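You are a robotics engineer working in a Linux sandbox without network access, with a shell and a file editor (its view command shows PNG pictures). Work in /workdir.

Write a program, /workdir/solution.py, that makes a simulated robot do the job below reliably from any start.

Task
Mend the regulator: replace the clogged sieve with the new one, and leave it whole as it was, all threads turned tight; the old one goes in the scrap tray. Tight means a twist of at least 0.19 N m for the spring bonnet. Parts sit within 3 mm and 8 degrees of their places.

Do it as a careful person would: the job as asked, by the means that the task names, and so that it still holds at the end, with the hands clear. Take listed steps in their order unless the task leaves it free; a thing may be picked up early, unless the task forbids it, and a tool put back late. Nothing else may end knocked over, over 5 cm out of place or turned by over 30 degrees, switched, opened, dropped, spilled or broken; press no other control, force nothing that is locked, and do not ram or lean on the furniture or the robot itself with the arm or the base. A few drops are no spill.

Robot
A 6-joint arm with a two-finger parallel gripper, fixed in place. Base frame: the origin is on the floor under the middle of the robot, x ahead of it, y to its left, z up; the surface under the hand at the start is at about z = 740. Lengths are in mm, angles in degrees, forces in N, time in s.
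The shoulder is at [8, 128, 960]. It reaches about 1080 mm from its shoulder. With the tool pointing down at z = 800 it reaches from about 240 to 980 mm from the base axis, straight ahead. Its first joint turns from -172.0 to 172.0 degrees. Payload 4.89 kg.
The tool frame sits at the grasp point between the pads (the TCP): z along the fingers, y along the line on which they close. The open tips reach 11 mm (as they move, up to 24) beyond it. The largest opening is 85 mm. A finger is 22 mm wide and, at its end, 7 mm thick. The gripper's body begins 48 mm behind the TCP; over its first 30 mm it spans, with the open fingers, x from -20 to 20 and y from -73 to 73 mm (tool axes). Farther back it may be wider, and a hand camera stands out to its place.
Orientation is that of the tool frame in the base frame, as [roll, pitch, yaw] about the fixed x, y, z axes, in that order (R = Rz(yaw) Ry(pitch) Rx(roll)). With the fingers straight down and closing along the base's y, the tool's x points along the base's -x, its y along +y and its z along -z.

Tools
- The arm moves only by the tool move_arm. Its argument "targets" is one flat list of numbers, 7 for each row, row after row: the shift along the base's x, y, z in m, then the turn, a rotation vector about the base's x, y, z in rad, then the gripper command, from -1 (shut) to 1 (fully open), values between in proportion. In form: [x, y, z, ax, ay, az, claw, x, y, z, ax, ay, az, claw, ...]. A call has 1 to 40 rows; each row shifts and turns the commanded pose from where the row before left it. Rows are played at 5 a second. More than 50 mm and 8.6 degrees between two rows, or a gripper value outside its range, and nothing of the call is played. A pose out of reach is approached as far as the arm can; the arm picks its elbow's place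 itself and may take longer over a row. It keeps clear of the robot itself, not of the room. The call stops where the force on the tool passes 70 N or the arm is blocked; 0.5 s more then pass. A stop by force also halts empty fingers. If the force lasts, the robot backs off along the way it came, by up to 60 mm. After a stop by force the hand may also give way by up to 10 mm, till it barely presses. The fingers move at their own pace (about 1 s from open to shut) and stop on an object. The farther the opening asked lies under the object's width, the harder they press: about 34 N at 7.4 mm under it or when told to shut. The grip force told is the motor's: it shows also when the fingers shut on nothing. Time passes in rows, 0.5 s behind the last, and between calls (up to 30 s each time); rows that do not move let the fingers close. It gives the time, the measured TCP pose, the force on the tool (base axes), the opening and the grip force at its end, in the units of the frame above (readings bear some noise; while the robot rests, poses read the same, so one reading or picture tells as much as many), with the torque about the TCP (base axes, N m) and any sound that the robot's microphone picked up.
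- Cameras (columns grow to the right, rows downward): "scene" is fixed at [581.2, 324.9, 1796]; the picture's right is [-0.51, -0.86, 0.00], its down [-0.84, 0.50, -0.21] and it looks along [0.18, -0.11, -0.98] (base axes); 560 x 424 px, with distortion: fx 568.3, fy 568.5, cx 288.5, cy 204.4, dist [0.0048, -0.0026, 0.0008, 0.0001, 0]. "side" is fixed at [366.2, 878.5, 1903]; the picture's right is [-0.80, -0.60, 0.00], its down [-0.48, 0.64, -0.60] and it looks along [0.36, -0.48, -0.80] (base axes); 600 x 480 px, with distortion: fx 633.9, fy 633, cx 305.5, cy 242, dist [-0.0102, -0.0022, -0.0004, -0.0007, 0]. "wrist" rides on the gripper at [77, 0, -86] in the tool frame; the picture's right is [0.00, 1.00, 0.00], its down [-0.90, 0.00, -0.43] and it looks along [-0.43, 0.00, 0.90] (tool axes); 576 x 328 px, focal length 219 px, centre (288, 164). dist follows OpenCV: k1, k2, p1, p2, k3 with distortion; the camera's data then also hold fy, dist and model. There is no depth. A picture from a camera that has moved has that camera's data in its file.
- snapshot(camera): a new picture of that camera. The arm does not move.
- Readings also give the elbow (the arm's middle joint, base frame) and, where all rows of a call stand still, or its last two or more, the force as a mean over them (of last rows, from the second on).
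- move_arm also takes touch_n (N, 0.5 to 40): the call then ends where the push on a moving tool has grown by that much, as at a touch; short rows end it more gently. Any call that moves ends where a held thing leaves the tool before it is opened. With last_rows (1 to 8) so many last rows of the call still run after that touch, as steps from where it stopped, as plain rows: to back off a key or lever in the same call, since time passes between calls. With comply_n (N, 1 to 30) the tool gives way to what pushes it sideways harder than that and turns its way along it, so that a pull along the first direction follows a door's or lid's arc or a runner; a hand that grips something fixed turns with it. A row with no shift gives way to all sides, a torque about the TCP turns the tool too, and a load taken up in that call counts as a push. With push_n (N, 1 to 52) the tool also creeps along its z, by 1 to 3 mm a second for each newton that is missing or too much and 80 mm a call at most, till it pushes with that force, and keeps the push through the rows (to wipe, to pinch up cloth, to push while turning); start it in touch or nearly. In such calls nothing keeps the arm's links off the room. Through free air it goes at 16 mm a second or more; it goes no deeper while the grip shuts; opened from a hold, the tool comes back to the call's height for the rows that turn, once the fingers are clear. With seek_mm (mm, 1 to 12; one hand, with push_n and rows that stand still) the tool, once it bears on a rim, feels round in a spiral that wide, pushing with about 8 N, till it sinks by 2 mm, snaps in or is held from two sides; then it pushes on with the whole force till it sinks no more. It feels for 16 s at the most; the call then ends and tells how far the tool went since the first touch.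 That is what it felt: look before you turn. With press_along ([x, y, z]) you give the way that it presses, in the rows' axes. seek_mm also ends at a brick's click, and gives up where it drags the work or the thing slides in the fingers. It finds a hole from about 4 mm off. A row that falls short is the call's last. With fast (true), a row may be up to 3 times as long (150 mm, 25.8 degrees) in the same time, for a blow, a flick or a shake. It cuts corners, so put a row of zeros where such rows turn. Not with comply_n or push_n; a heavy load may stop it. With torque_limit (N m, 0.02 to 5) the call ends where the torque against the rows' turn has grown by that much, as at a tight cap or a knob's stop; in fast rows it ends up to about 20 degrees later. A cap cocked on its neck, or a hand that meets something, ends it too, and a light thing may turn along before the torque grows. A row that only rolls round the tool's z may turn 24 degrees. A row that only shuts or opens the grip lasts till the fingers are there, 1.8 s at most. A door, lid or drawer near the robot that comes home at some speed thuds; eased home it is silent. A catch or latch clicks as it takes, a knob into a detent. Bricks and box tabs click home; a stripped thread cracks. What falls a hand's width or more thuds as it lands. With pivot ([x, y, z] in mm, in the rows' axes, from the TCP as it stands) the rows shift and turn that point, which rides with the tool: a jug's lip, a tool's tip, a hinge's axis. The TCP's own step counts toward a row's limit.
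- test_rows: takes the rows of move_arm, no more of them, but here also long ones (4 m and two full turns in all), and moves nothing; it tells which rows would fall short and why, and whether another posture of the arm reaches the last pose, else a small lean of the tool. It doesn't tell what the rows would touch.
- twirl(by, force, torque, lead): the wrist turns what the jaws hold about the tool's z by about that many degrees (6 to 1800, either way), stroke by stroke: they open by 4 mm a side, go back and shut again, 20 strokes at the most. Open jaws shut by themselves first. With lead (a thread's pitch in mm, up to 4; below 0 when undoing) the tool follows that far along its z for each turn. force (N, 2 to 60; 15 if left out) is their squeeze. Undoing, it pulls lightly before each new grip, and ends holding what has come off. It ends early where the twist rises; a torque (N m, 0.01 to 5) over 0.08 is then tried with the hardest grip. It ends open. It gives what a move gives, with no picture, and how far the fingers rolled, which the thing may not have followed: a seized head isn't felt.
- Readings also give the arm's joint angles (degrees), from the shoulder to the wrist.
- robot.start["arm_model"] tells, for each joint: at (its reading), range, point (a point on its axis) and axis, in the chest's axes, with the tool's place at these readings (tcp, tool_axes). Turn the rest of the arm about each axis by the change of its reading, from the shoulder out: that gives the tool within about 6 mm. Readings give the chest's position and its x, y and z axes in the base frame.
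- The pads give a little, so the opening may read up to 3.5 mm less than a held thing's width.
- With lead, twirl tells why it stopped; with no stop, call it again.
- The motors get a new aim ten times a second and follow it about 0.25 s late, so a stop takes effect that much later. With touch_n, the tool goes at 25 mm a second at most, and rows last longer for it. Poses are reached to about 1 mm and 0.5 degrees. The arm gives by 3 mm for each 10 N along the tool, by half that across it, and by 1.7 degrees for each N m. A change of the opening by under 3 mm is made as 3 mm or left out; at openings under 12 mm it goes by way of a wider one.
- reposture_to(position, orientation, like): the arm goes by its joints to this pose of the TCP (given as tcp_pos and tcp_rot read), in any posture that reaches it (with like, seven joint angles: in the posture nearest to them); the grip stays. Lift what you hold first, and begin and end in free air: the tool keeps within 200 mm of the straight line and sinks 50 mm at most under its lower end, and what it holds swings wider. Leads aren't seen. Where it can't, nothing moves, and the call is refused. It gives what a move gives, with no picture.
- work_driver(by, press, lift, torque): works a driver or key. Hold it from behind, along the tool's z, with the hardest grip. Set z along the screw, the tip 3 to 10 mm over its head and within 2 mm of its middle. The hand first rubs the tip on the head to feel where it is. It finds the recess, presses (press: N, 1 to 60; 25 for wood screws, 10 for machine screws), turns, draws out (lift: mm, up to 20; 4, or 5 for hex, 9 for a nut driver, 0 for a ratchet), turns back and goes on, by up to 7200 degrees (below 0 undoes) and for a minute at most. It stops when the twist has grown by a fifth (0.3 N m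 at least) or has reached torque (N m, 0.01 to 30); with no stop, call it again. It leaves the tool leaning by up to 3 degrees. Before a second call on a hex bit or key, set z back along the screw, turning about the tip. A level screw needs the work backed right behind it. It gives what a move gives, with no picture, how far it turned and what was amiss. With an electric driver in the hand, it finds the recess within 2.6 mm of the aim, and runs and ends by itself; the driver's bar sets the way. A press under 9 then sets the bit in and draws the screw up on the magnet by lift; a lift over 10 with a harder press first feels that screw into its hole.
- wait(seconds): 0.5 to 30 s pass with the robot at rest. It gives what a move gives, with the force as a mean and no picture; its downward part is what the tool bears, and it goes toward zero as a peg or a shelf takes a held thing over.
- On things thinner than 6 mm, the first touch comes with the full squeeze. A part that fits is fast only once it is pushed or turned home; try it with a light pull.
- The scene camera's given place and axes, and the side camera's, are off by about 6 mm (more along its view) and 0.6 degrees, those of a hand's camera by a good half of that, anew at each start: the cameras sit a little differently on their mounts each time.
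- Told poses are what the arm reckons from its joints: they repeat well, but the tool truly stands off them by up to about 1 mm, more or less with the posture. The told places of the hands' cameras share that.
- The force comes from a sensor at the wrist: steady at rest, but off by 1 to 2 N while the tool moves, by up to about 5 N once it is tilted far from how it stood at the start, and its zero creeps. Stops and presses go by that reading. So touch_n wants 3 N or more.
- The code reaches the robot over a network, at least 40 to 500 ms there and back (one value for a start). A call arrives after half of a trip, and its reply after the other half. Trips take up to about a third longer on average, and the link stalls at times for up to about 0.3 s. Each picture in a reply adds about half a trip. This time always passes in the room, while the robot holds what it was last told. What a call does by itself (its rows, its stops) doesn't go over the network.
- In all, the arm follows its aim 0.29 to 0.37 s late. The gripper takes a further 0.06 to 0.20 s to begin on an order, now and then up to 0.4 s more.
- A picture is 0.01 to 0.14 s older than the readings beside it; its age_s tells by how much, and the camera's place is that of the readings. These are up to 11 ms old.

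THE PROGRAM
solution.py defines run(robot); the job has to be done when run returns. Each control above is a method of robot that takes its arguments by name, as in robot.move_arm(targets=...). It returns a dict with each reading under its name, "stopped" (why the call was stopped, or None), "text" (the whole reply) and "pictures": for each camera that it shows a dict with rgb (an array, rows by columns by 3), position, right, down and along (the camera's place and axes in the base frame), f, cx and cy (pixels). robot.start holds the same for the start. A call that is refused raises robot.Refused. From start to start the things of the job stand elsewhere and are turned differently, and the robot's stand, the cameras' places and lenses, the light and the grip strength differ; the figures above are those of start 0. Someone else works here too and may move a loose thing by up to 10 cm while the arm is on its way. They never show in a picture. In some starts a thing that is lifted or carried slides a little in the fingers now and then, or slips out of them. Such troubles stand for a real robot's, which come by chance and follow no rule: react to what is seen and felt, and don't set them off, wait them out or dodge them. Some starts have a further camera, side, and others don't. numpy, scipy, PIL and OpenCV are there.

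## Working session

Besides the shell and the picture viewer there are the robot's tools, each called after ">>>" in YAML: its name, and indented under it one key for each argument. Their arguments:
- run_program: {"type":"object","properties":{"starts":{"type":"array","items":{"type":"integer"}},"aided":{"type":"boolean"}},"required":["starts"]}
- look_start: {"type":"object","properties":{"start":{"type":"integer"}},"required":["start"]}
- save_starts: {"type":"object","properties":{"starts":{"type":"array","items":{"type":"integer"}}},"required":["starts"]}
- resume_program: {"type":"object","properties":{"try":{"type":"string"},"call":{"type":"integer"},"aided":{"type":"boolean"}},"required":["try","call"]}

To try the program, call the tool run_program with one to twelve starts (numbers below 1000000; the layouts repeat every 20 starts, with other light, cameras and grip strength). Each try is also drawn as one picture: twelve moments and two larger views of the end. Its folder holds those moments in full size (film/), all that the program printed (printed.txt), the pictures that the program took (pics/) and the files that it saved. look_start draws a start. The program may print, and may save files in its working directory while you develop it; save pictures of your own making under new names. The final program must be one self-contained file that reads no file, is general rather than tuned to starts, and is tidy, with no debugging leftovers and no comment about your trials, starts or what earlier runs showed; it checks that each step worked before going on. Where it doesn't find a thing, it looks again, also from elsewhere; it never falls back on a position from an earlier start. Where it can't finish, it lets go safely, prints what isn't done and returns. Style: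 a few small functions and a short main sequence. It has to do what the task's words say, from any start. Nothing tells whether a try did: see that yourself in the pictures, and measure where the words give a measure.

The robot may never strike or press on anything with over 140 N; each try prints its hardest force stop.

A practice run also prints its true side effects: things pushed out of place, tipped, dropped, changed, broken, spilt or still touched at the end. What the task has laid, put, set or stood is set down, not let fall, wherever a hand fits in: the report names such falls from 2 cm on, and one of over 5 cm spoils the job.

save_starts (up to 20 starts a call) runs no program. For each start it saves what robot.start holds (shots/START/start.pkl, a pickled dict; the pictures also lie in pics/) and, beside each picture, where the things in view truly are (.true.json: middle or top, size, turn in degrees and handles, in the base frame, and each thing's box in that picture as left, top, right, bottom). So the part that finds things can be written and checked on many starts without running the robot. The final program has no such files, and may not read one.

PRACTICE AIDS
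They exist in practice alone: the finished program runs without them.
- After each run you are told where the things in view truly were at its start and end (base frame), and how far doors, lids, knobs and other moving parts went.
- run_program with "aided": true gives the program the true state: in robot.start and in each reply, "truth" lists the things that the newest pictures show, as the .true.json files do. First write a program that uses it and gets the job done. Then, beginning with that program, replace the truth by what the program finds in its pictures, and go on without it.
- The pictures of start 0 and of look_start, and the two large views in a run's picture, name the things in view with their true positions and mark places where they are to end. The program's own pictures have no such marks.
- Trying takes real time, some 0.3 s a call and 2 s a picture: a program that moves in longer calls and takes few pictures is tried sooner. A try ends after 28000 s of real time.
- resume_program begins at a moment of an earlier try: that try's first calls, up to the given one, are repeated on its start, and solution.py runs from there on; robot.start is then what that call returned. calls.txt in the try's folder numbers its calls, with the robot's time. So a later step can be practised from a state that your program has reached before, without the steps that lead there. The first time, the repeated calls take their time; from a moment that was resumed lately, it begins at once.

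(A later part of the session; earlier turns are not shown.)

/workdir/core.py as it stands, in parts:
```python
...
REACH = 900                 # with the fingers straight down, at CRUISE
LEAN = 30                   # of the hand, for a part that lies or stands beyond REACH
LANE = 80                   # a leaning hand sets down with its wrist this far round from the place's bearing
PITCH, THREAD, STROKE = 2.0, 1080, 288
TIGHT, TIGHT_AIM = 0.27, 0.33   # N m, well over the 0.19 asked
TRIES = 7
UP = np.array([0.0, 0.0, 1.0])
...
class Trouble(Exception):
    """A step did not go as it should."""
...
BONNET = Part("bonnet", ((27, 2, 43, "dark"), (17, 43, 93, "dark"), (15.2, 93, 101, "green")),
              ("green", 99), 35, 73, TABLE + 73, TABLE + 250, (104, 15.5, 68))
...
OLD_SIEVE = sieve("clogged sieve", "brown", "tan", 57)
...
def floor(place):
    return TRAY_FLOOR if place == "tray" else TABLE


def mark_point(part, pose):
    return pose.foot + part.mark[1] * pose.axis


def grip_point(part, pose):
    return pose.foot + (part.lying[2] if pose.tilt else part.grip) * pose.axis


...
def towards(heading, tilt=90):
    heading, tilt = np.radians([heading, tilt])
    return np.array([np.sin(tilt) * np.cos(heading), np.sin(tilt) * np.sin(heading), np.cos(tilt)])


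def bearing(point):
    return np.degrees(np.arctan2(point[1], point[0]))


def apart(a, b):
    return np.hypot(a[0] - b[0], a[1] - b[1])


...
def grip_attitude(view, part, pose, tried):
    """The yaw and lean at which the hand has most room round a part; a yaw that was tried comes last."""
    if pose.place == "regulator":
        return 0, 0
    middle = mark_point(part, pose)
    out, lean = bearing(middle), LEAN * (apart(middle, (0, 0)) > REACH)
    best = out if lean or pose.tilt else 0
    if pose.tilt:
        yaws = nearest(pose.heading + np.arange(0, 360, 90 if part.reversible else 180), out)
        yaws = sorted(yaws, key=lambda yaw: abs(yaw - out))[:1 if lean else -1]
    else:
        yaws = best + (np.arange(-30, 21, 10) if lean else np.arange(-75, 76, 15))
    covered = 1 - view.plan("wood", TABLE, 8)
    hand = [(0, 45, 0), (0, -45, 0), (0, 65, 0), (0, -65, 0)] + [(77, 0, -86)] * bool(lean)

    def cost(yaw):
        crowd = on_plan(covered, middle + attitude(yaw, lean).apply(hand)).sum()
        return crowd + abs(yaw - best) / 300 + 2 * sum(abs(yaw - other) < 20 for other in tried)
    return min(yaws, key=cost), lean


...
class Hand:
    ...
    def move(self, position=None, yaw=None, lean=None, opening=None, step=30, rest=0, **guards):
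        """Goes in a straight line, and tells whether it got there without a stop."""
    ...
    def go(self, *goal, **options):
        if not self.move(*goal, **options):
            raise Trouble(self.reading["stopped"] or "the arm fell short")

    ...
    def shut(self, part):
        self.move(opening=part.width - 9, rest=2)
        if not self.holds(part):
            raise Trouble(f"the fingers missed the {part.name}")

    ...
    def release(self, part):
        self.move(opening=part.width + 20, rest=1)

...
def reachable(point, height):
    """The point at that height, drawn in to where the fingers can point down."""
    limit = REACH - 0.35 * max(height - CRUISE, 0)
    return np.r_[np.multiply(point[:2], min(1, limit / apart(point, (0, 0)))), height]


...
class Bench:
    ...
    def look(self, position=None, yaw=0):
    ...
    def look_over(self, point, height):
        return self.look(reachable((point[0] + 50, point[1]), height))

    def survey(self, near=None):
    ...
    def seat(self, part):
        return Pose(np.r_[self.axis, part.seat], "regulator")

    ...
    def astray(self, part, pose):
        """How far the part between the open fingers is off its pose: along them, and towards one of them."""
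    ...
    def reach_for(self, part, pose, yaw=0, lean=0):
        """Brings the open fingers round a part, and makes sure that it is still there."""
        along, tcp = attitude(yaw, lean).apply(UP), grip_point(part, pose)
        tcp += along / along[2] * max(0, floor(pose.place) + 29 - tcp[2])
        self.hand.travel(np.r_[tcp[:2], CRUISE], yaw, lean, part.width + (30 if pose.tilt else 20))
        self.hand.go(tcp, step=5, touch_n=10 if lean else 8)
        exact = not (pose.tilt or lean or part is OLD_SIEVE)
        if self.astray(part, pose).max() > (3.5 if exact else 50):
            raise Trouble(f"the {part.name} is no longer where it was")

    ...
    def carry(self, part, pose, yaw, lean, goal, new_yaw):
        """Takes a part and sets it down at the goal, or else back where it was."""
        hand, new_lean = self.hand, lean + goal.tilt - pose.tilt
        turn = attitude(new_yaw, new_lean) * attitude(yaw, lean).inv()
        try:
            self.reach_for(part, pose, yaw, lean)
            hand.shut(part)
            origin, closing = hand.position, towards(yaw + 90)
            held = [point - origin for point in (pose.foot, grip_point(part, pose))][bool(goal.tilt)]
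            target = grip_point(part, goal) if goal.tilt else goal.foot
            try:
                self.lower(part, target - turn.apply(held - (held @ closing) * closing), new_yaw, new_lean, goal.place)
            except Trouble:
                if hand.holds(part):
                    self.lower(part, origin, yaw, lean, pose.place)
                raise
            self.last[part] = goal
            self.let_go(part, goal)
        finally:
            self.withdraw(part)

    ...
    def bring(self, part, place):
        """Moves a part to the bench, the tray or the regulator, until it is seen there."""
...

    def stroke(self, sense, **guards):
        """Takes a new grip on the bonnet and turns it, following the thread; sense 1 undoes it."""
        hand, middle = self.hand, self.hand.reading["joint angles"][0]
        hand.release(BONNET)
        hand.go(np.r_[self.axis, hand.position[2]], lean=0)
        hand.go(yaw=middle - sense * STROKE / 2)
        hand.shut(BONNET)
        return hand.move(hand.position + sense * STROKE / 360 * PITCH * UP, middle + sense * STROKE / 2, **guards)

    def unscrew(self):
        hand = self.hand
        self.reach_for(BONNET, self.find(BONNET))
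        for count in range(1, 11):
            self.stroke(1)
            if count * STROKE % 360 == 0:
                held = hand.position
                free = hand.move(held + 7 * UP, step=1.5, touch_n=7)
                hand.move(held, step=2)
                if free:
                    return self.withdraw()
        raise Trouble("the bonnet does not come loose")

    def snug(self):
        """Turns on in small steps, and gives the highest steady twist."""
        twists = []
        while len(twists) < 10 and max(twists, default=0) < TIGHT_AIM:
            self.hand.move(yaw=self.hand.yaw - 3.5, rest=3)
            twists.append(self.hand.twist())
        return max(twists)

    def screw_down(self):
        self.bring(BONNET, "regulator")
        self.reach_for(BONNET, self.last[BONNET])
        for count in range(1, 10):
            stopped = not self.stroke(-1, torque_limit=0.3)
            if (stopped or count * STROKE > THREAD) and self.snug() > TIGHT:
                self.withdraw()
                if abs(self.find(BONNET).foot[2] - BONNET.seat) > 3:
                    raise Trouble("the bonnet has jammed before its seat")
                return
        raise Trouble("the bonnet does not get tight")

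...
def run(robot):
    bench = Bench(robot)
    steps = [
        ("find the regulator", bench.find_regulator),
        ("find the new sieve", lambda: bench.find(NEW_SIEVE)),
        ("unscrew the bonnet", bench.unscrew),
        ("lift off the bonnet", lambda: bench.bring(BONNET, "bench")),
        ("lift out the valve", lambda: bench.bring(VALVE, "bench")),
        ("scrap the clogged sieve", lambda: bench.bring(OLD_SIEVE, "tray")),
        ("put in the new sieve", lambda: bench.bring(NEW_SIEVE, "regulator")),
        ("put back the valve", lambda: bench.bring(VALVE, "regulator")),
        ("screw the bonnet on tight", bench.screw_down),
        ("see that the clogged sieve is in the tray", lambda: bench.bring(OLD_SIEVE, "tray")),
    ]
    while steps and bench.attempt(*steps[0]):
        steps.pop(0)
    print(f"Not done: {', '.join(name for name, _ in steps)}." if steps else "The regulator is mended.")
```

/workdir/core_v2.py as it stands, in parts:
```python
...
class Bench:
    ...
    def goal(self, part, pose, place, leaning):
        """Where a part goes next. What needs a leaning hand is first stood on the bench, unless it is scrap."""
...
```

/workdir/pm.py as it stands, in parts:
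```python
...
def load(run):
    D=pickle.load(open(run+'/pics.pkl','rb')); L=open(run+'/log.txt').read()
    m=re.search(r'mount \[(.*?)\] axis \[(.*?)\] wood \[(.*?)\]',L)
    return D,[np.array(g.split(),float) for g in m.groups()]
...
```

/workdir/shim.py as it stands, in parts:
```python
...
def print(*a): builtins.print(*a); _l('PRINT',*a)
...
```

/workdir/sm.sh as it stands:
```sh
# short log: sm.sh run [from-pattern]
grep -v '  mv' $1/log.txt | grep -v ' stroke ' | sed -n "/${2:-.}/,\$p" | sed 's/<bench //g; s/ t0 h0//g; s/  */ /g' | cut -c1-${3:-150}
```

```bash
cd /workdir; cp core.py core_v3.py; python3 - <<'E'
s=open('core.py').read()
def rep(a,b):
    global s
    assert s.count(a)==1,(s.count(a),a)
    s=s.replace(a,b)
rep("LEAN = 30                   # of the hand, for a part that lies or stands beyond REACH\n",
    "LEAN, FAR_LEAN = 30, 50     # of the hand, for a part that lies or stands beyond REACH\n")
rep("PITCH, THREAD, STROKE = 2.0, 1080, 288\n","PITCH, TURNS = 2.0, 3       # of the bonnet's thread\n")
rep("""    if pose.place == "regulator":
        return 0, 0
    middle = mark_point(part, pose)
    out, lean = bearing(middle), LEAN * (apart(middle, (0, 0)) > REACH)
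""","""    if pose.place == "regulator":
        return 90 * (part is BONNET), 0
    middle = mark_point(part, pose)
    out, beyond = bearing(middle), apart(middle, (0, 0)) - REACH
    lean = np.clip(beyond / 3.6, LEAN, FAR_LEAN) if beyond > 0 else 0
""")
rep("""        yaws = best + (np.arange(-30, 21, 10) if lean else np.arange(-75, 76, 15))
""","""        yaws = best + np.arange(-5, 6) * (15 if not lean else 5 if lean == LEAN else 2)
""")
rep("""        return self.look(reachable((point[0] + 50, point[1]), height))
""","""        out = bearing(point)
        return self.look(reachable(point[:2] + 50 * towards(out)[:2], height), out)
""")
rep("""        tcp += along / along[2] * max(0, floor(pose.place) + 29 - tcp[2])
""","""        tcp[2] -= 0 if pose.tilt else lean / 5
        tcp += along / along[2] * max(0, floor(pose.place) + 29 - tcp[2])
""")
rep("""            target = grip_point(part, goal) if goal.tilt else goal.foot
            try:
""","""            target = grip_point(part, goal) if goal.tilt else goal.foot
            if part is BONNET and pose.place == "regulator":
                self.unscrew()
            try:
""")
a=s.index("    def stroke(self"); b=s.index("    def snug(self")
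s=s[:a]+'''    def stroke(self, sense, **guards):
        """Takes a new grip on the bonnet and gives it half a turn along its thread; sense 1 undoes it."""
        hand = self.hand
        hand.release(BONNET)
        hand.go(np.r_[self.axis, hand.position[2]], lean=0)
        hand.go(yaw=-90 * sense)
        hand.shut(BONNET)
        return hand.move(hand.position + sense * PITCH / 2 * UP, 90 * sense, **guards)

    def unscrew(self):
        """Undoes the held bonnet turn by turn, until it follows a light pull."""
        for _ in range(TURNS + 4):
            held = self.hand.position
            if self.hand.move(held + 8 * UP, step=1, touch_n=6):
                return
            self.hand.move(held, step=2)
            self.stroke(1)
            self.stroke(1)
        raise Trouble("the bonnet does not come loose")

'''+s[b:]
rep("""        for count in range(1, 10):
            stopped = not self.stroke(-1, torque_limit=0.3)
            if (stopped or count * STROKE > THREAD) and self.snug() > TIGHT:
""","""        for count in range(1, 2 * TURNS + 8):
            stopped = not self.stroke(-1, torque_limit=0.3)
            if (stopped or count >= 2 * TURNS) and self.snug() > TIGHT:
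""")
rep("""        ("unscrew the bonnet", bench.unscrew),
        ("lift off the bonnet", lambda: bench.bring(BONNET, "bench")),
""","""        ("take off the bonnet", lambda: bench.bring(BONNET, "bench")),
""")
open('core.py','w').write(s)
E
cat core.py shim.py > solution.py; python3 -c "import solution" && rm -f log.txt
```

```text
(no output)
```

>>> run_program:
  starts: [101,103,112,113]
  aided: true

```text
start 101: the program ran to its end; ended at 664 s after 300 calls; force stops 0; side effects: none; picture: runs/026_start101/film.png
truly, at the start (base frame, mm): new sieve middle [737.0, 724.0, 762.0], turned -175.0 degrees; spring bonnet middle [730.0, 440.0, 865.0], turned -90.0 degrees; scrap top [700.0, 160.0, 744.0], turned -90.0 degrees
truly, at the end (base frame, mm): new sieve middle [737.0, 724.0, 762.0], turned -175.0 degrees; slip ring middle [582.0, 324.0, 789.0], turned -90.0 degrees; spring plate middle [582.0, 324.0, 828.0], turned -90.0 degrees; spring bonnet middle [591.0, 440.0, 792.0], turned -90.0 degrees; clogged sieve middle [702.0, 159.0, 766.0], turned -90.0 degrees; scrap top [700.0, 160.0, 744.0], turned -90.0 degrees; regulator leaflet middle [1019.0, 542.0, 873.0], turned -80.0 degrees; blue parts bin middle [1020.0, 920.0, 770.0], turned -90.0 degrees
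Trying again: stopped in row 5: the held thing left the tool; the commanded pose is now the measured one
Trying again: the new sieve is no longer where it was
Trying again: the new sieve is no longer where it was
Trying again: the new sieve is no longer where it was
Trying again: the new sieve is no longer where it was
Trying again: the new sieve is no longer where it was
Trying again: the new sieve is no longer where it was
Trying again: the new sieve is no longer where it was
Could not put in the new sieve: the new sieve would not go to the regulator.
Trying again: the new sieve is no longer where it was
Trying again: the new sieve is no longer where it was
Trying again: the new sieve is no longer where it was
Trying again: the new sieve is no longer where it was
Trying again: the new sieve is no longer where it was
Trying again: the new sieve is no longer where it was
Trying again: the new sieve is no longer where it was
Could not put in the new sieve: the new sieve would not go to the regulator.
Not done: put in the new sieve, put back the valve, screw the bonnet on tight, see that the clogged sieve is in the tray.

start 103: the program ran to its end; ended at 527 s after 260 calls; force stops 0; side effects: none; picture: runs/026_start103/film.png
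truly, at the start (base frame, mm): new sieve middle [539.0, 440.0, 762.0], turned -80.0 degrees; spring bonnet middle [680.0, 290.0, 865.0], turned -90.0 degrees; scrap top [650.0, 10.0, 744.0], turned -90.0 degrees
truly, at the end (base frame, mm): new sieve middle [680.0, 290.0, 814.0], turned -79.0 degrees; spring bonnet middle [680.0, 290.0, 867.0], turned 54.0 degrees; clogged sieve middle [650.0, 11.0, 766.0], turned -90.0 degrees; scrap top [650.0, 10.0, 744.0], turned -90.0 degrees; regulator leaflet middle [919.0, 371.0, 873.0], turned -102.0 degrees; scrap tray middle [650.0, 10.0, 755.0], turned -90.0 degrees
Trying again: the arm fell short
Could not screw the bonnet on tight: the arm fell short.
Could not screw the bonnet on tight: the arm fell short.
Not done: screw the bonnet on tight, see that the clogged sieve is in the tray.

start 112: the program ran to its end; ended at 509 s after 255 calls; force stops 0; side effects: none; picture: runs/026_start112/film.png
truly, at the start (base frame, mm): new sieve middle [527.0, 650.0, 762.0], turned 115.0 degrees; spring bonnet middle [680.0, 590.0, 865.0], turned -90.0 degrees; scrap top [650.0, 310.0, 744.0], turned -90.0 degrees
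truly, at the end (base frame, mm): new sieve middle [680.0, 591.0, 814.0], turned 116.0 degrees; spring bonnet middle [680.0, 590.0, 865.0], turned -85.0 degrees; clogged sieve middle [654.0, 312.0, 766.0], turned -90.0 degrees; scrap top [650.0, 310.0, 744.0], turned -90.0 degrees; scrap tray middle [650.0, 310.0, 755.0], turned -90.0 degrees; regulator leaflet middle [986.0, 552.0, 873.0], turned -70.0 degrees; yellow parts bin middle [970.0, 110.0, 770.0], turned -90.0 degrees
Could not screw the bonnet on tight: the arm fell short.
The regulator is mended.

start 113: the program ran to its end; ended at 684 s after 295 calls; force stops 0; side effects: none; picture: runs/026_start113/film.png
truly, at the start (base frame, mm): new sieve middle [660.0, 617.0, 762.0], turned 104.0 degrees; spring bonnet middle [730.0, 440.0, 865.0], turned -90.0 degrees; scrap top [700.0, 160.0, 744.0], turned -90.0 degrees
truly, at the end (base frame, mm): new sieve middle [730.0, 440.0, 814.0], turned -27.0 degrees; spring bonnet middle [730.0, 440.0, 865.0], turned 92.0 degrees; clogged sieve middle [704.0, 161.0, 766.0], turned -90.0 degrees; scrap top [700.0, 160.0, 744.0], turned -90.0 degrees; scrap tray middle [700.0, 160.0, 755.0], turned -90.0 degrees; yellow parts bin middle [1020.0, -40.0, 770.0], turned -90.0 degrees; regulator leaflet middle [951.0, 537.0, 873.0], turned -101.0 degrees
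Trying again: the arm fell short
Could not screw the bonnet on tight: the arm fell short.
The regulator is mended.
```

```bash
cd /workdir; for s in 103 112 113; do grep -B3 'PRINT.*fell short' runs/026_start$s/log.txt | grep ' mv ' | cut -c1-150; echo; done; grep -A2 -B3 'touch_n.: 6}.*\(stopped\|$\)' runs/026_start112/log.txt | grep -E 'y(90|-90|89|91)' | head -12 | cut -c1-190;  ./sm.sh runs/026_start101 'left the tool' | head -4;  ./sm.sh runs/026_start101 'astray new' | head -9; grep -B2 'left the tool' runs/026_start101/log.txt | head -3 | cut -c1-200
```

```text
      mv 111.5 ok [679.1, 294.7, 959.1] d [ 0.   0.  -0.9] y90 l0.4 w 55.2 g 0.1 F [0.2, 0.2, 0.5] T -0.01 j7 -75.7  
      mv 482.7 ok [678.9, 288.1, 888.1] d [ 0.  -0.1  0. ] y-125 l0.2 w 55.2 g 0.1 F [0.0, 0.1, 0.0] T 0.03 j7 139.2  
      mv 483.9 NO [680.8, 294.7, 887.8] d [ 0.7  4.3 -0.3] y-125 l-0.3 w 55.2 g 0.0 F [0.2, -0.2, 0.0] T 0.02 j7 138.9  
      mv 523.5 ok [680.5, 287.9, 887.8] d [ 0.1 -0.1  0. ] y-90 l0.0 w 54.7 g 0.1 F [0.2, -0.1, 0.5] T 0.02 j7 103.7  
      mv 524.6 NO [679.2, 294.6, 888.0] d [-0.9  4.2  0.2] y-90 l-0.1 w 54.7 g 0.1 F [-0.1, -0.5, 0.8] T 0.03 j7 104.0  

      mv 440.1 ok [678.6, 587.8, 887.9] d [ 0.1 -0.2 -0.1] y-125 l0.7 w 55.2 g 0.0 F [0.2, -0.3, -0.3] T 0.0 j7 159.6  
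      mv 441.3 NO [681.3, 594.7, 887.9] d [1.2 4.2 0. ] y-125 l-0.4 w 55.2 g 0.0 F [-0.1, -0.4, 0.3] T -0.01 j7 159.8  

      mv 157.7 ok [733.8, 433.7, 960.4] d [0.2 0.3 0.4] y90 l-0.5 w 55.3 g 0.2 F [-0.5, -0.3, 0.0] T -0.01 j7 -66.5  
      mv 610.1 ok [731.7, 442.1, 889.1] d [-0.1  0.2  0. ] y-125 l-0.6 w 55.3 g 0.2 F [-0.1, 0.0, 0.2] T 0.01 j7 148.2  
      mv 611.5 NO [732.8, 434.1, 888.9] d [ 1.7 -5.4 -0.2] y-125 l0.7 w 55.3 g 0.1 F [-0.2, 0.3, 0.2] T 0.01 j7 147.9  

      mv 65.9 ok [679.5, 590.7, 886.1] d [-0.1  0.1  0.6] y90 l0.0 w 55.2 g 0.0 F [-0.2, 0.0, 0.1] T 0.0 j7 -55.6 {'touch_n': 8} 
      mv 68.7 ok [680.0, 590.9, 886.4] d [0.5 0.2 0.3] y90 l0.0 w 34.8 g 33.4 F [3.0, 2.5, 0.2] T -0.01 j7 -55.6  
      mv 70.7 NO [680.0, 590.9, 886.4] d [ 0.  0. -8.] y90 l0.1 w 34.8 g 33.4 F [0.6, 0.1, -0.2] T -0.01 j7 -55.6 {'touch_n': 6} stopped in row 7: the force on the tool changed by as much as
      mv 71.7 ok [680.0, 590.9, 886.4] d [0. 0. 0.] y90 l0.1 w 34.8 g 33.7 F [3.2, 2.3, 0.5] T -0.01 j7 -55.6  
      mv 73.7 ok [680.0, 591.0, 886.4] d [0.  0.1 0. ] y90 l0.1 w 55.2 g 0.0 F [-0.5, 0.3, 0.2] T -0.01 j7 -55.6  
      mv 90.9 ok [680.1, 590.7, 887.8] d [0.7 0.  0.5] y-90 l0.0 w 34.8 g 33.5 F [2.9, 1.0, -0.3] T -0.02 j7 124.6  
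      mv 93.6 ok [680.1, 588.9, 888.8] d [ 0.  -1.8  0. ] y90 l0.0 w 34.8 g 33.2 F [-0.3, -3.5, 0.7] T -0.06 j7 -55.4  
      mv 95.5 NO [680.1, 588.9, 888.8] d [ 0.  0. -8.] y90 l-0.2 w 34.8 g 33.5 F [1.2, -3.1, -0.3] T -0.07 j7 -55.6 {'touch_n': 6} stopped in row 6: the force on the tool changed by as much 
      mv 96.4 ok [680.1, 588.9, 888.8] d [0. 0. 0.] y90 l-0.2 w 34.8 g 33.6 F [1.6, -2.8, -0.4] T -0.05 j7 -55.6  
      mv 98.0 ok [678.9, 590.5, 889.0] d [-1.2  1.6  0.2] y90 l-0.2 w 55.2 g 0.0 F [0.2, -0.4, -0.3] T -0.01 j7 -55.5  
      mv 114.5 ok [680.3, 591.7, 889.9] d [-0.5 -0.2  0.2] y-90 l0.0 w 34.8 g 27.0 F [-2.2, -0.7, 0.6] T -0.02 j7 125.1  
      mv 118.0 ok [680.1, 588.1, 890.9] d [-0.2 -3.6  0. ] y90 l0.0 w 34.8 g 33.5 F [-6.2, -12.1, 1.4] T -0.05 j7 -55.1  
 257.2 #132 lower clogged sieve [700.7 159.2 801.8] 0 0.00 tray TROUBLE stopped in row 5: the held thing left the tool; the commanded pose is now the 
PRINT Trying again: stopped in row 5: the held thing left the tool; the commanded pose is now the measured one
 268.1 #139 seated clogged sieve -> <regulator [727.7 439.2 796.2]> L 0.99 pic 33 ERR [-2.3 -1.8 4.2] tilt 0
 275.6 #144 find_tray -> [700.1 159.8 744. ] 
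 333.8 #167 astray new sieve [739.5 724. 740. ]> -> [inf inf] share 0.10 pic 41
 333.8 #167 reach_for new sieve [739.5 724. 740. ]> 44.39 37.47 TROUBLE the new sieve is no longer where it was
PRINT Trying again: the new sieve is no longer where it was
 340.5 #170 confirm new sieve [739.5 724. 740. ]> 960.00 -> [739.5 724. 740. ]> L 0.82 pic 42 ERR [2.5 0. 0. ] tilt 0
 345.6 #173 free_spot -> [526. 216. 740.] 
 359.2 #177 astray new sieve [739.5 724. 740. ]> -> [inf inf] share 0.09 pic 44
 359.2 #177 reach_for new sieve [739.5 724. 740. ]> 44.39 37.47 TROUBLE the new sieve is no longer where it was
PRINT Trying again: the new sieve is no longer where it was
 365.6 #180 confirm new sieve [739.5 724. 740. ]> 960.00 -> [738.8 723.8 740. ]> L 0.78 pic 45 ERR [ 1.8 -0.2 0. ] tilt 0
 253.3 #130 astray clogged sieve <regulator [728.  436.8 798. ] t0 h0> -> [1.5 2. ] share 0.99 pic 31
      mv 255.6 ok [728.1, 438.6, 855.8] d [-0.4  2.   0.9] y0 l0.0 w 35.3 g 31.1 F [-0.3, 4.8, 0.9] T -0.01 j7 23.4  
      mv 257.2 NO [728.1, 436.5, 906.6] d [  0.   -2.1 -23.4] y0 l-0.2 w 25.9 g 0.1 F [-0.2, -0.1, -0.7] T -0.02 j7 23.4  stopped in row 5: the held thing left the tool; the commanded pose is 
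```

```bash
cd /workdir; diff <(sed -n '/^class Hand/,/^    def go/p' runs/015_start58/solution.py) <(sed -n '/^class Hand/,/^    def go/p' core.py); grep -n ' mv ' runs/015_start58/log.txt | sed -n '1,3p;60,130p' | awk '{ $2=""; print }' | cut -c1-135 | head -80
```

```text
13,14c13
<         rough = joints[0] - joints[-1]
<         self.yaw = rough + (bearing(across) + 90 - rough) % 360 - 180
---
>         self.yaw = nearest(bearing(across) - 90, joints[0] - joints[-1])
36c35,36
<         if self.reading["stopped"] or "push_n" in guards or np.linalg.norm(self.reading["tcp_pos"] - goal[:3]) > 4:
---
>         self.position = np.array(self.reading["tcp_pos"], float)
>         if self.reading["stopped"] or np.linalg.norm(self.position - goal[:3]) > 4:
1:  5.0 ok [689.4, 322.0, 1143.3] d [0.6 0.8 0. ] y0 l0.0 w 85.3 g 0.1 F [-0.3, 0.1, 0.1] T 0.01 j7 16.2
2:  6.6 ok [689.6, 321.6, 1099.9] d [ 0.8 0.4 -0.1] y0 l0.0 w 85.3 g 0.1 F [0.2, 0.4, -0.5] T 0.02 j7 16.1
3:  9.5 ok [731.7, 193.2, 1100.2] d [0.2 0.2 0.2] y0 l0.0 w 85.3 g 0.1 F [-0.6, 0.2, -0.4] T 0.0 j7 4.9
75:  166.0 ok [679.9, 190.0, 890.4] d [ 0.6 0.9 -1.4] y0 l0.0 w 34.8 g 25.0 F [-0.2, 0.9, 0.0] T 0.0 j7 5.4
76:  168.7 ok [679.8, 190.4, 988.7] d [ 0.5 1.3 -1.3] y0 l0.0 w 34.8 g 31.5 F [-0.1, 1.2, -1.6] T 0.0 j7 5.4
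77:  171.1 ok [539.9, 188.5, 988.6] d [ 1.3 0.5 -1.4] y0 l0.0 w 34.8 g 31.8 F [0.1, 0.6, -1.3] T -0.01 j7 6.7
78:  177.8 ok [540.0, 189.0, 855.9] d [ 1.4 1. -0.8] y0 l0.0 w 34.8 g 30.9 F [-0.4, 1.2, -0.8] T -0.01 j7 6.7 {'touch_n': 6}
79:  183.7 NO [540.1, 189.1, 812.7] d [0. 0. 0.] y-0 l0.1 w 34.8 g 31.4 F [0.2, 0.5, -0.2] T 0.0 j7 6.7 {'touch_n': 4} stopped in row 2
81:  185.2 ok [540.0, 189.1, 812.7] d [-0.1 0. 0. ] y-0 l0.1 w 55.1 g 0.1 F [0.3, 0.6, -0.4] T 0.0 j7 6.7
82:  188.4 ok [539.6, 189.1, 960.0] d [-0.5 0. 0. ] y-0 l0.1 w 55.1 g 0.0 F [-0.5, 1.3, -0.8] T -0.01 j7 6.7
83:  190.9 ok [588.0, 188.0, 959.1] d [ 0. 0. -0.9] y0 l0.0 w 85.3 g 0.1 F [-0.1, 1.3, -0.3] T 0.0 j7 5.4
85:  194.8 ok [679.5, 188.9, 959.4] d [-0.8 -0.4 -0.6] y70 l0.0 w 85.3 g 0.2 F [-0.7, 1.3, -0.8] T -0.01 j7 -64.8
86:  196.2 ok [679.2, 189.1, 944.5] d [-1.1 -0.2 -0.5] y70 l0.0 w 85.3 g 0.0 F [0.1, 1.1, -0.3] T 0.01 j7 -64.7
87:  198.9 ok [679.3, 189.0, 944.6] d [-1. -0.3 -0.4] y0 l0.0 w 85.3 g 0.1 F [-0.6, 1.0, -0.3] T 0.01 j7 4.8
89:  202.0 ok [679.4, 189.0, 1099.2] d [-0.9 -0.3 -0.8] y0 l0.0 w 85.3 g 0.1 F [-0.2, 0.7, -0.8] T 0.0 j7 4.7
90:  204.5 ok [509.7, 188.8, 1098.9] d [-0.6 -0.5 -1.1] y0 l0.0 w 85.3 g 0.0 F [0.5, 0.9, -1.5] T 0.0 j7 6.5
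92:  207.9 ok [679.6, 188.7, 1099.2] d [-0.2 -0.7 -0.8] y0 l0.0 w 61.2 g 0.0 F [-0.3, 0.3, -0.4] T 0.0 j7 4.7
93:  210.2 ok [679.1, 188.6, 959.2] d [-0.7 -0.8 -0.8] y0 l0.0 w 61.2 g 0.1 F [0.1, 0.8, -0.3] T 0.01 j7 4.6
94:  215.8 ok [679.6, 189.2, 849.4] d [-0.2 -0.2 -1.6] y0 l0.0 w 61.2 g 0.1 F [-0.1, 0.8, -0.5] T 0.01 j7 4.7 {'touch_n': 8}
96:  218.8 ok [679.6, 189.2, 849.0] d [-0.2 -0.2 -2. ] y0 l0.0 w 40.9 g 31.7 F [-0.4, 0.8, -0.7] T 0.01 j7 4.7
97:  221.2 ok [679.4, 189.2, 928.6] d [-0.4 -0.2 -1.4] y0 l0.0 w 40.9 g 31.5 F [-0.4, 1.1, -1.6] T 0.01 j7 4.7
98:  224.1 ok [533.7, 71.2, 928.7] d [-0.1 -0.8 -1.3] y0 l0.0 w 40.9 g 31.9 F [-0.2, 1.0, -2.2] T 0.0 j7 -8.1
99:  229.3 ok [534.3, 71.8, 832.7] d [ 0.5 -0.2 -1.3] y0 l0.0 w 40.9 g 31.1 F [-0.5, 1.1, -1.9] T 0.02 j7 -8.0 {'touch_n': 6}
100:  235.2 NO [533.9, 71.3, 789.0] d [0. 0. 0.] y0 l-0.3 w 40.9 g 31.4 F [0.4, 1.3, 0.4] T 0.01 j7 -8.1 {'touch_n': 4} stopped in row 
102:  236.6 ok [533.9, 71.2, 789.0] d [ 0. -0.1 0. ] y0 l-0.3 w 60.9 g 0.0 F [0.5, 1.4, 0.0] T 0.01 j7 -8.1
103:  240.3 ok [533.7, 71.2, 959.3] d [-0.2 -0.1 -0.7] y0 l-0.3 w 60.9 g 0.2 F [0.2, 1.4, -0.4] T 0.0 j7 -8.1
104:  242.3 ok [584.5, 72.1, 959.2] d [ 0.5 0.1 -0.8] y0 l0.0 w 84.7 g 0.0 F [0.5, 0.8, -0.6] T 0.01 j7 -6.6
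106:  246.5 ok [680.2, 188.5, 959.9] d [-0.1 -0.8 -0.1] y70 l0.0 w 84.7 g 0.1 F [0.4, 1.2, -1.4] T 0.01 j7 -64.9
107:  247.9 ok [680.1, 188.5, 945.0] d [-0.2 -0.8 0. ] y70 l0.0 w 84.7 g 0.0 F [-0.7, 0.5, -0.3] T 0.02 j7 -64.8
108:  250.6 ok [679.9, 188.5, 945.1] d [-0.4 -0.8 0.1] y0 l0.0 w 84.7 g 0.0 F [-0.1, 1.4, -0.7] T 0.0 j7 5.3
110:  253.8 ok [679.8, 188.8, 1098.9] d [-0.5 -0.5 -1.1] y0 l0.0 w 84.7 g 0.0 F [-0.1, 0.9, -0.7] T 0.0 j7 5.2
111:  256.4 ok [534.0, 71.6, 1099.4] d [ 0. -0.4 -0.6] y0 l0.0 w 84.7 g 0.0 F [-0.5, 0.8, -1.1] T 0.01 j7 -7.6
112:  259.2 ok [519.4, -1.1, 1099.4] d [-0.6 -1.1 -0.6] y0 l0.0 w 84.7 g 0.0 F [-0.7, 1.1, -1.0] T 0.01 j7 -16.9
113:  262.9 ok [470.7, 220.0, 1099.5] d [-0.6 0.2 -0.5] y0 l0.0 w 84.7 g 0.1 F [-0.4, 0.9, -1.1] T 0.02 j7 11.8
114:  267.6 ok [759.7, -0.2, 1099.0] d [-0.3 -0.2 -1. ] y0 l0.0 w 84.7 g 0.1 F [-0.3, 0.6, -0.9] T 0.01 j7 -10.8
115:  271.9 ok [688.4, 321.5, 1099.3] d [-0.4 0.3 -0.7] y0 l0.0 w 84.7 g 0.0 F [-0.4, 1.2, -0.5] T 0.01 j7 16.5
116:  276.0 ok [581.8, 70.7, 1099.2] d [-1.5 -0.8 -0.8] y0 l0.0 w 84.7 g 0.0 F [-0.4, 1.2, 0.0] T 0.01 j7 -6.8
118:  280.3 ok [469.3, -220.8, 1099.4] d [-2. -1. -0.6] y0 l0.0 w 84.7 g 0.1 F [-0.4, 1.0, -0.9] T 0.01 j7 -45.0
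119:  284.6 ok [582.2, 70.2, 1099.6] d [-1.8 -0.8 -0.4] y0 l0.0 w 84.7 g 0.1 F [-0.7, 0.8, -0.6] T 0.01 j7 -6.8
121:  289.5 ok [333.0, 397.5, 1099.3] d [-1.2 -0.8 -0.7] y0 l0.0 w 84.7 g 0.2 F [-0.1, 0.7, -0.7] T 0.0 j7 39.8
122:  294.4 ok [582.0, 69.4, 1099.5] d [-1.2 -1.6 -0.5] y0 l0.0 w 84.7 g 0.1 F [-0.1, 0.6, -0.3] T 0.02 j7 -6.9
124:  299.3 ok [687.0, -322.5, 1099.7] d [-1.8 -1.3 -0.3] y0 l0.0 w 84.7 g 0.0 F [0.0, 1.4, -1.1] T 0.0 j7 -38.0
125:  304.1 ok [581.8, 72.8, 1099.8] d [-1.7 -0.2 -0.2] y0 l0.0 w 84.7 g 0.0 F [-0.9, 1.6, -0.4] T 0.0 j7 -6.5
127:  309.8 ok [486.2, 581.7, 1098.9] d [-2.3 -0.5 -1.1] y0 l0.0 w 84.7 g 0.1 F [0.5, 0.9, -0.8] T 0.0 j7 43.4
128:  315.5 ok [580.1, 72.3, 1099.4] d [-2.6 -0.5 -0.6] y0 l0.0 w 84.7 g 0.1 F [-0.3, 0.5, -0.8] T 0.01 j7 -6.6
130:  318.1 ok [531.2, 71.7, 1099.3] d [-2.8 -0.3 -0.7] y0 l0.0 w 84.7 g 0.1 F [-0.3, 0.6, -0.3] T 0.01 j7 -7.4
131:  320.7 ok [516.8, -0.6, 1099.2] d [-3.2 -0.6 -0.8] y0 l0.0 w 84.7 g 0.1 F [-0.3, 0.9, -0.7] T 0.01 j7 -16.9
132:  324.4 ok [468.8, 219.9, 1099.4] d [-2.5 0.1 -0.6] y0 l0.0 w 84.7 g 0.1 F [-0.6, 0.4, -1.1] T 0.0 j7 11.9
133:  329.1 ok [757.1, -0.2, 1099.2] d [-2.9 -0.2 -0.8] y0 l0.0 w 84.7 g 0.2 F [0.3, 1.1, -0.5] T 0.01 j7 -10.9
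134:  333.4 ok [685.5, 321.8, 1099.4] d [-3.3 0.6 -0.6] y0 l0.0 w 84.7 g 0.2 F [0.0, 1.0, -1.3] T 0.0 j7 16.6
135:  339.5 NO [467.2, -219.1, 1099.7] d [0. 0. 0.] y-0 l0.3 w 84.7 g 0.1 F [-0.3, 0.8, -0.7] T 0.01 j7 -45.0
138:  340.9 ok [467.3, -219.0, 1099.8] d [0.1 0.1 0.1] y-0 l0.3 w 54.8 g 0.2 F [-0.3, 1.0, -0.9] T 0.01 j7 -44.9
139:  342.2 ok [467.4, -219.0, 1099.8] d [0.2 0.1 0.1] y-0 l0.3 w 54.8 g 0.1 F [-0.2, 1.0, -0.9] T 0.02 j7 -44.9
```

```bash
cd /workdir; python3 - <<'E'
s=open('core.py').read()
def rep(a,b):
    global s
    assert s.count(a)==1,(s.count(a),a)
    s=s.replace(a,b)
rep("""        hand.go(np.r_[self.axis, hand.position[2]], lean=0)
        hand.go(yaw=-90 * sense)
""","""        hand.move(lean=0)
        hand.move(yaw=-90 * sense)
""")
rep("""        exact = not (pose.tilt or lean or part is OLD_SIEVE)
        if self.astray(part, pose).max() > (3.5 if exact else 50):
""","""        if not (pose.tilt or lean or part is OLD_SIEVE) and self.astray(part, pose).max() > 3.5:
""")
rep("""            return pose

    def sighted""","""            return self.seat(part) if part is OLD_SIEVE else pose     # too like the bowl to be measured

    def sighted""")
open('core.py','w').write(s)
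E
cat core.py shim.py > solution.py; python3 -c "import solution" && rm -f log.txt
```

```text
(no output)
```

>>> run_program:
  starts: [101,103,112,114,115,116]
  aided: true

```text
start 101: the program ran to its end; ended at 542 s after 253 calls; force stops 0; side effects: none; picture: runs/027_start101/film.png
truly, at the start (base frame, mm): new sieve middle [737.0, 724.0, 762.0], turned -175.0 degrees; spring bonnet middle [730.0, 440.0, 865.0], turned -90.0 degrees; scrap top [700.0, 160.0, 744.0], turned -90.0 degrees
truly, at the end (base frame, mm): new sieve middle [730.0, 440.0, 814.0], turned 63.0 degrees; spring bonnet middle [730.0, 440.0, 865.0], turned -87.0 degrees; clogged sieve middle [700.0, 159.0, 766.0], turned -90.0 degrees; scrap top [700.0, 160.0, 744.0], turned -90.0 degrees; scrap tray middle [700.0, 160.0, 755.0], turned -90.0 degrees; yellow parts bin middle [1020.0, -40.0, 770.0], turned -90.0 degrees
The regulator is mended.

start 103: the program ran to its end; ended at 498 s after 244 calls; force stops 0; side effects: none; picture: runs/027_start103/film.png
truly, at the start (base frame, mm): new sieve middle [539.0, 440.0, 762.0], turned -80.0 degrees; spring bonnet middle [680.0, 290.0, 865.0], turned -90.0 degrees; scrap top [650.0, 10.0, 744.0], turned -90.0 degrees
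truly, at the end (base frame, mm): new sieve middle [680.0, 290.0, 814.0], turned -80.0 degrees; spring bonnet middle [680.0, 290.0, 865.0], turned -89.0 degrees; clogged sieve middle [651.0, 11.0, 766.0], turned -90.0 degrees; scrap top [650.0, 10.0, 744.0], turned -90.0 degrees; scrap tray middle [650.0, 10.0, 755.0], turned -90.0 degrees; yellow parts bin middle [970.0, -190.0, 770.0], turned -90.0 degrees; regulator leaflet middle [919.0, 371.0, 873.0], turned -102.0 degrees
The regulator is mended.

start 112: the program ran to its end; ended at 487 s after 233 calls; force stops 0; side effects: none; picture: runs/027_start112/film.png
truly, at the start (base frame, mm): new sieve middle [527.0, 650.0, 762.0], turned 115.0 degrees; spring bonnet middle [680.0, 590.0, 865.0], turned -90.0 degrees; scrap top [650.0, 310.0, 744.0], turned -90.0 degrees
truly, at the end (base frame, mm): new sieve middle [680.0, 590.0, 814.0], turned 114.0 degrees; spring bonnet middle [680.0, 590.0, 865.0], turned -88.0 degrees; clogged sieve middle [651.0, 312.0, 766.0], turned -90.0 degrees; scrap top [650.0, 310.0, 744.0], turned -90.0 degrees; scrap tray middle [650.0, 310.0, 755.0], turned -90.0 degrees; regulator leaflet middle [986.0, 552.0, 873.0], turned -70.0 degrees; yellow parts bin middle [970.0, 110.0, 770.0], turned -90.0 degrees
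The regulator is mended.

start 114: the program ran to its end; ended at 494 s after 244 calls; force stops 0; side effects: none; picture: runs/027_start114/film.png
truly, at the start (base frame, mm): new sieve middle [698.0, 546.0, 762.0], turned -50.0 degrees; spring bonnet middle [680.0, 390.0, 865.0], turned -90.0 degrees; scrap top [650.0, 110.0, 744.0], turned -90.0 degrees
truly, at the end (base frame, mm): new sieve middle [680.0, 390.0, 814.0], turned -48.0 degrees; spring bonnet middle [680.0, 390.0, 865.0], turned -86.0 degrees; clogged sieve middle [649.0, 109.0, 766.0], turned -90.0 degrees; scrap top [650.0, 110.0, 744.0], turned -90.0 degrees; scrap tray middle [650.0, 110.0, 755.0], turned -90.0 degrees; regulator leaflet middle [928.0, 373.0, 873.0], turned -92.0 degrees; yellow parts bin middle [970.0, -90.0, 770.0], turned -90.0 degrees
The regulator is mended.

start 115: the program ran to its end; ended at 631 s after 260 calls; force stops 0; side effects: none; picture: runs/027_start115/film.png
truly, at the start (base frame, mm): new sieve middle [789.0, 584.0, 762.0], turned -143.0 degrees; spring bonnet middle [680.0, 440.0, 865.0], turned -90.0 degrees; scrap top [650.0, 160.0, 744.0], turned -90.0 degrees
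truly, at the end (base frame, mm): new sieve middle [680.0, 440.0, 814.0], turned 133.0 degrees; spring bonnet middle [680.0, 440.0, 865.0], turned -90.0 degrees; clogged sieve middle [649.0, 160.0, 766.0], turned -90.0 degrees; scrap top [650.0, 160.0, 744.0], turned -90.0 degrees; scrap tray middle [650.0, 160.0, 755.0], turned -90.0 degrees; yellow parts bin middle [970.0, -40.0, 770.0], turned -90.0 degrees
The regulator is mended.

start 116: the program ran to its end; ended at 234 s after 115 calls; force stops 0; side effects: none; picture: runs/027_start116/film.png
truly, at the start (base frame, mm): new sieve middle [573.0, 682.0, 762.0], turned -119.0 degrees; spring bonnet middle [680.0, 440.0, 865.0], turned -90.0 degrees; scrap top [650.0, 160.0, 744.0], turned -90.0 degrees; scrap tray middle [650.0, 160.0, 755.0], turned -90.0 degrees
truly, at the end (base frame, mm): 
Could not find the new sieve: the new sieve is not to be seen.
Could not find the new sieve: the new sieve is not to be seen.
Not done: find the new sieve, take off the bonnet, lift out the valve, scrap the clogged sieve, put in the new sieve, put back the valve, screw the bonnet on tight, see that the clogged sieve is in the tray.
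```

```bash
cd /workdir; ./sm.sh runs/027_start116 | head -14; python3 - <<'E'
import pickle, numpy as np, cv2
P=pickle.load(open('runs/027_start116/pics.pkl','rb'))
print([ (i,[t['centre'] for t in p['truth'] if t['name']=='new sieve']) for i,p in enumerate(P)][8:24])
E
cat pm.py | head -30
```

```text
 29.9 #24 measure_regulator [675.3 440. 813. ]> -> None mount [-0.83 2.63 5.14 -0.22 -0.03 0.25] axis [680.26 440.73] wood [198. 155. 105.]
 39.8 #29 confirm new sieve [571.5 687.2 740. ]> 1100.00 -> None 
 51.2 #35 confirm new sieve [575.5 685.8 740. ]> 1100.00 -> None 
 69.5 #43 confirm new sieve [708.8 360. 740. ]> 1100.00 -> None 
 92.2 #53 confirm new sieve [570.8 686.5 740. ]> 1100.00 -> None 
 103.9 #59 confirm new sieve [575.5 686. 740. ]> 1100.00 -> None 
 123.0 #67 confirm new sieve [709.5 359. 740. ]> 1100.00 -> None 
 125.4 #69 confirm new sieve [651.2 356.5 740. ]> 1100.00 -> None 
 137.7 #75 search new sieve [680.3 440.7] TROUBLE the new sieve is not to be seen
PRINT Could not find the new sieve: the new sieve is not to be seen.
 173.3 #90 confirm new sieve [709. 358. 740.]> 1100.00 -> None 
 231.3 #114 search new sieve [680.3 440.7] TROUBLE the new sieve is not to be seen
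PRINT Could not find the new sieve: the new sieve is not to be seen.
PRINT Not done: find the new sieve, take off the bonnet, lift out the valve, scrap the clogged sieve, put in the new sieve, put back the valve, screw 
[(8, [[573.0, 682.0, 762.0]]), (9, [[573.0, 682.0, 762.0]]), (10, [[573.0, 682.0, 762.0]]), (11, [[573.0, 682.0, 762.0]]), (12, [[573.0, 682.0, 762.0]]), (13, [[573.0, 682.0, 762.0]]), (14, [[573.0, 682.0, 762.0]]), (15, [[573.0, 682.0, 762.0]]), (16, [[573.0, 682.0, 762.0]]), (17, [[573.0, 682.0, 762.0]]), (18, [[573.0, 682.0, 762.0]]), (19, [[573.0, 682.0, 762.0]]), (20, [[573.0, 682.0, 762.0]]), (21, []), (22, [[573.0, 682.0, 762.0]]), (23, [[573.0, 682.0, 762.0]])]
# montage of pictures of a run round a true thing, with colour classes:  pm.py out run name idx,idx,... [zoom]
from core import *
import pickle,sys,re
COL=dict(wood=(120,170,210),shade=(90,90,90),dark=(40,40,40),brown=(20,60,150),pale=(170,170,170),brass=(0,220,255),red=(0,0,255),green=(0,200,0),blue=(255,0,0))
def cmap(v):
    o=np.zeros(v.rgb.shape,np.uint8); o[:]=(255,0,255)
    for k,c in COL.items():
        if k in v.masks: o[v.masks[k]]=c
    o[v.masks['dark']&v.masks['brown']]=(10,30,90); o[v.masks['dark']&v.masks['pale']]=(100,100,100); o[v.masks['wood']&v.masks['brown']]=(70,115,180)
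    return o
def load(run):
    D=pickle.load(open(run+'/pics.pkl','rb')); L=open(run+'/log.txt').read()
    m=re.search(r'mount \[(.*?)\] axis \[(.*?)\] wood \[(.*?)\]',L)
    return D,[np.array(g.split(),float) for g in m.groups()]
def tile(v,c,z=1.5,n=200):
    W=np.float32([[z,0,n/2-z*c[0]],[0,z,n/2-z*c[1]]])
    a=np.clip(v.rgb*[210,170,120],0,255).astype(np.uint8)[:,:,::-1]
    return np.hstack([cv2.warpAffine(x,W,(n,n))[::-1,::-1] for x in(a,cmap(v))])
def sheet(ims,cols):
    ims=ims+[ims[0]*0]*(-len(ims)%cols)
    return np.vstack([np.hstack(ims[i:i+cols]) for i in range(0,len(ims),cols)])
if __name__=='__main__':
    ims=[]; z=float(sys.argv[3])
    for spec in sys.argv[4:]:
        run,idx=spec.split(':'); D,(mount,axis,wood)=load(run)
        for i in map(int,idx.split(',')):
            v=View(D[i]['pic'],wood,mount); T=[t for t in D[i]['truth'] if t['name']==sys.argv[2]]
            c=v.project(np.array(T[0]['centre'])) if T else (576,328)
            t=np.ascontiguousarray(tile(v,c,z)); cv2.putText(t,f'{run[-2:]}:{i}',(2,12),0,.4,(255,255,255)); ims.append(t)
    cv2.imwrite(sys.argv[1],sheet(ims,3))
```

```bash
cd /workdir; python3 - <<'E'
import pickle, numpy as np, cv2
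P=pickle.load(open('runs/027_start116/pics.pkl','rb'))
ims=[P[i]['pic']['rgb'] for i in (10,11,12,13)]
cv2.imwrite('v/a.png',np.vstack([np.hstack(ims[:2]),np.hstack(ims[2:])])[...,::-1])
E
```

```text
(no output)
```

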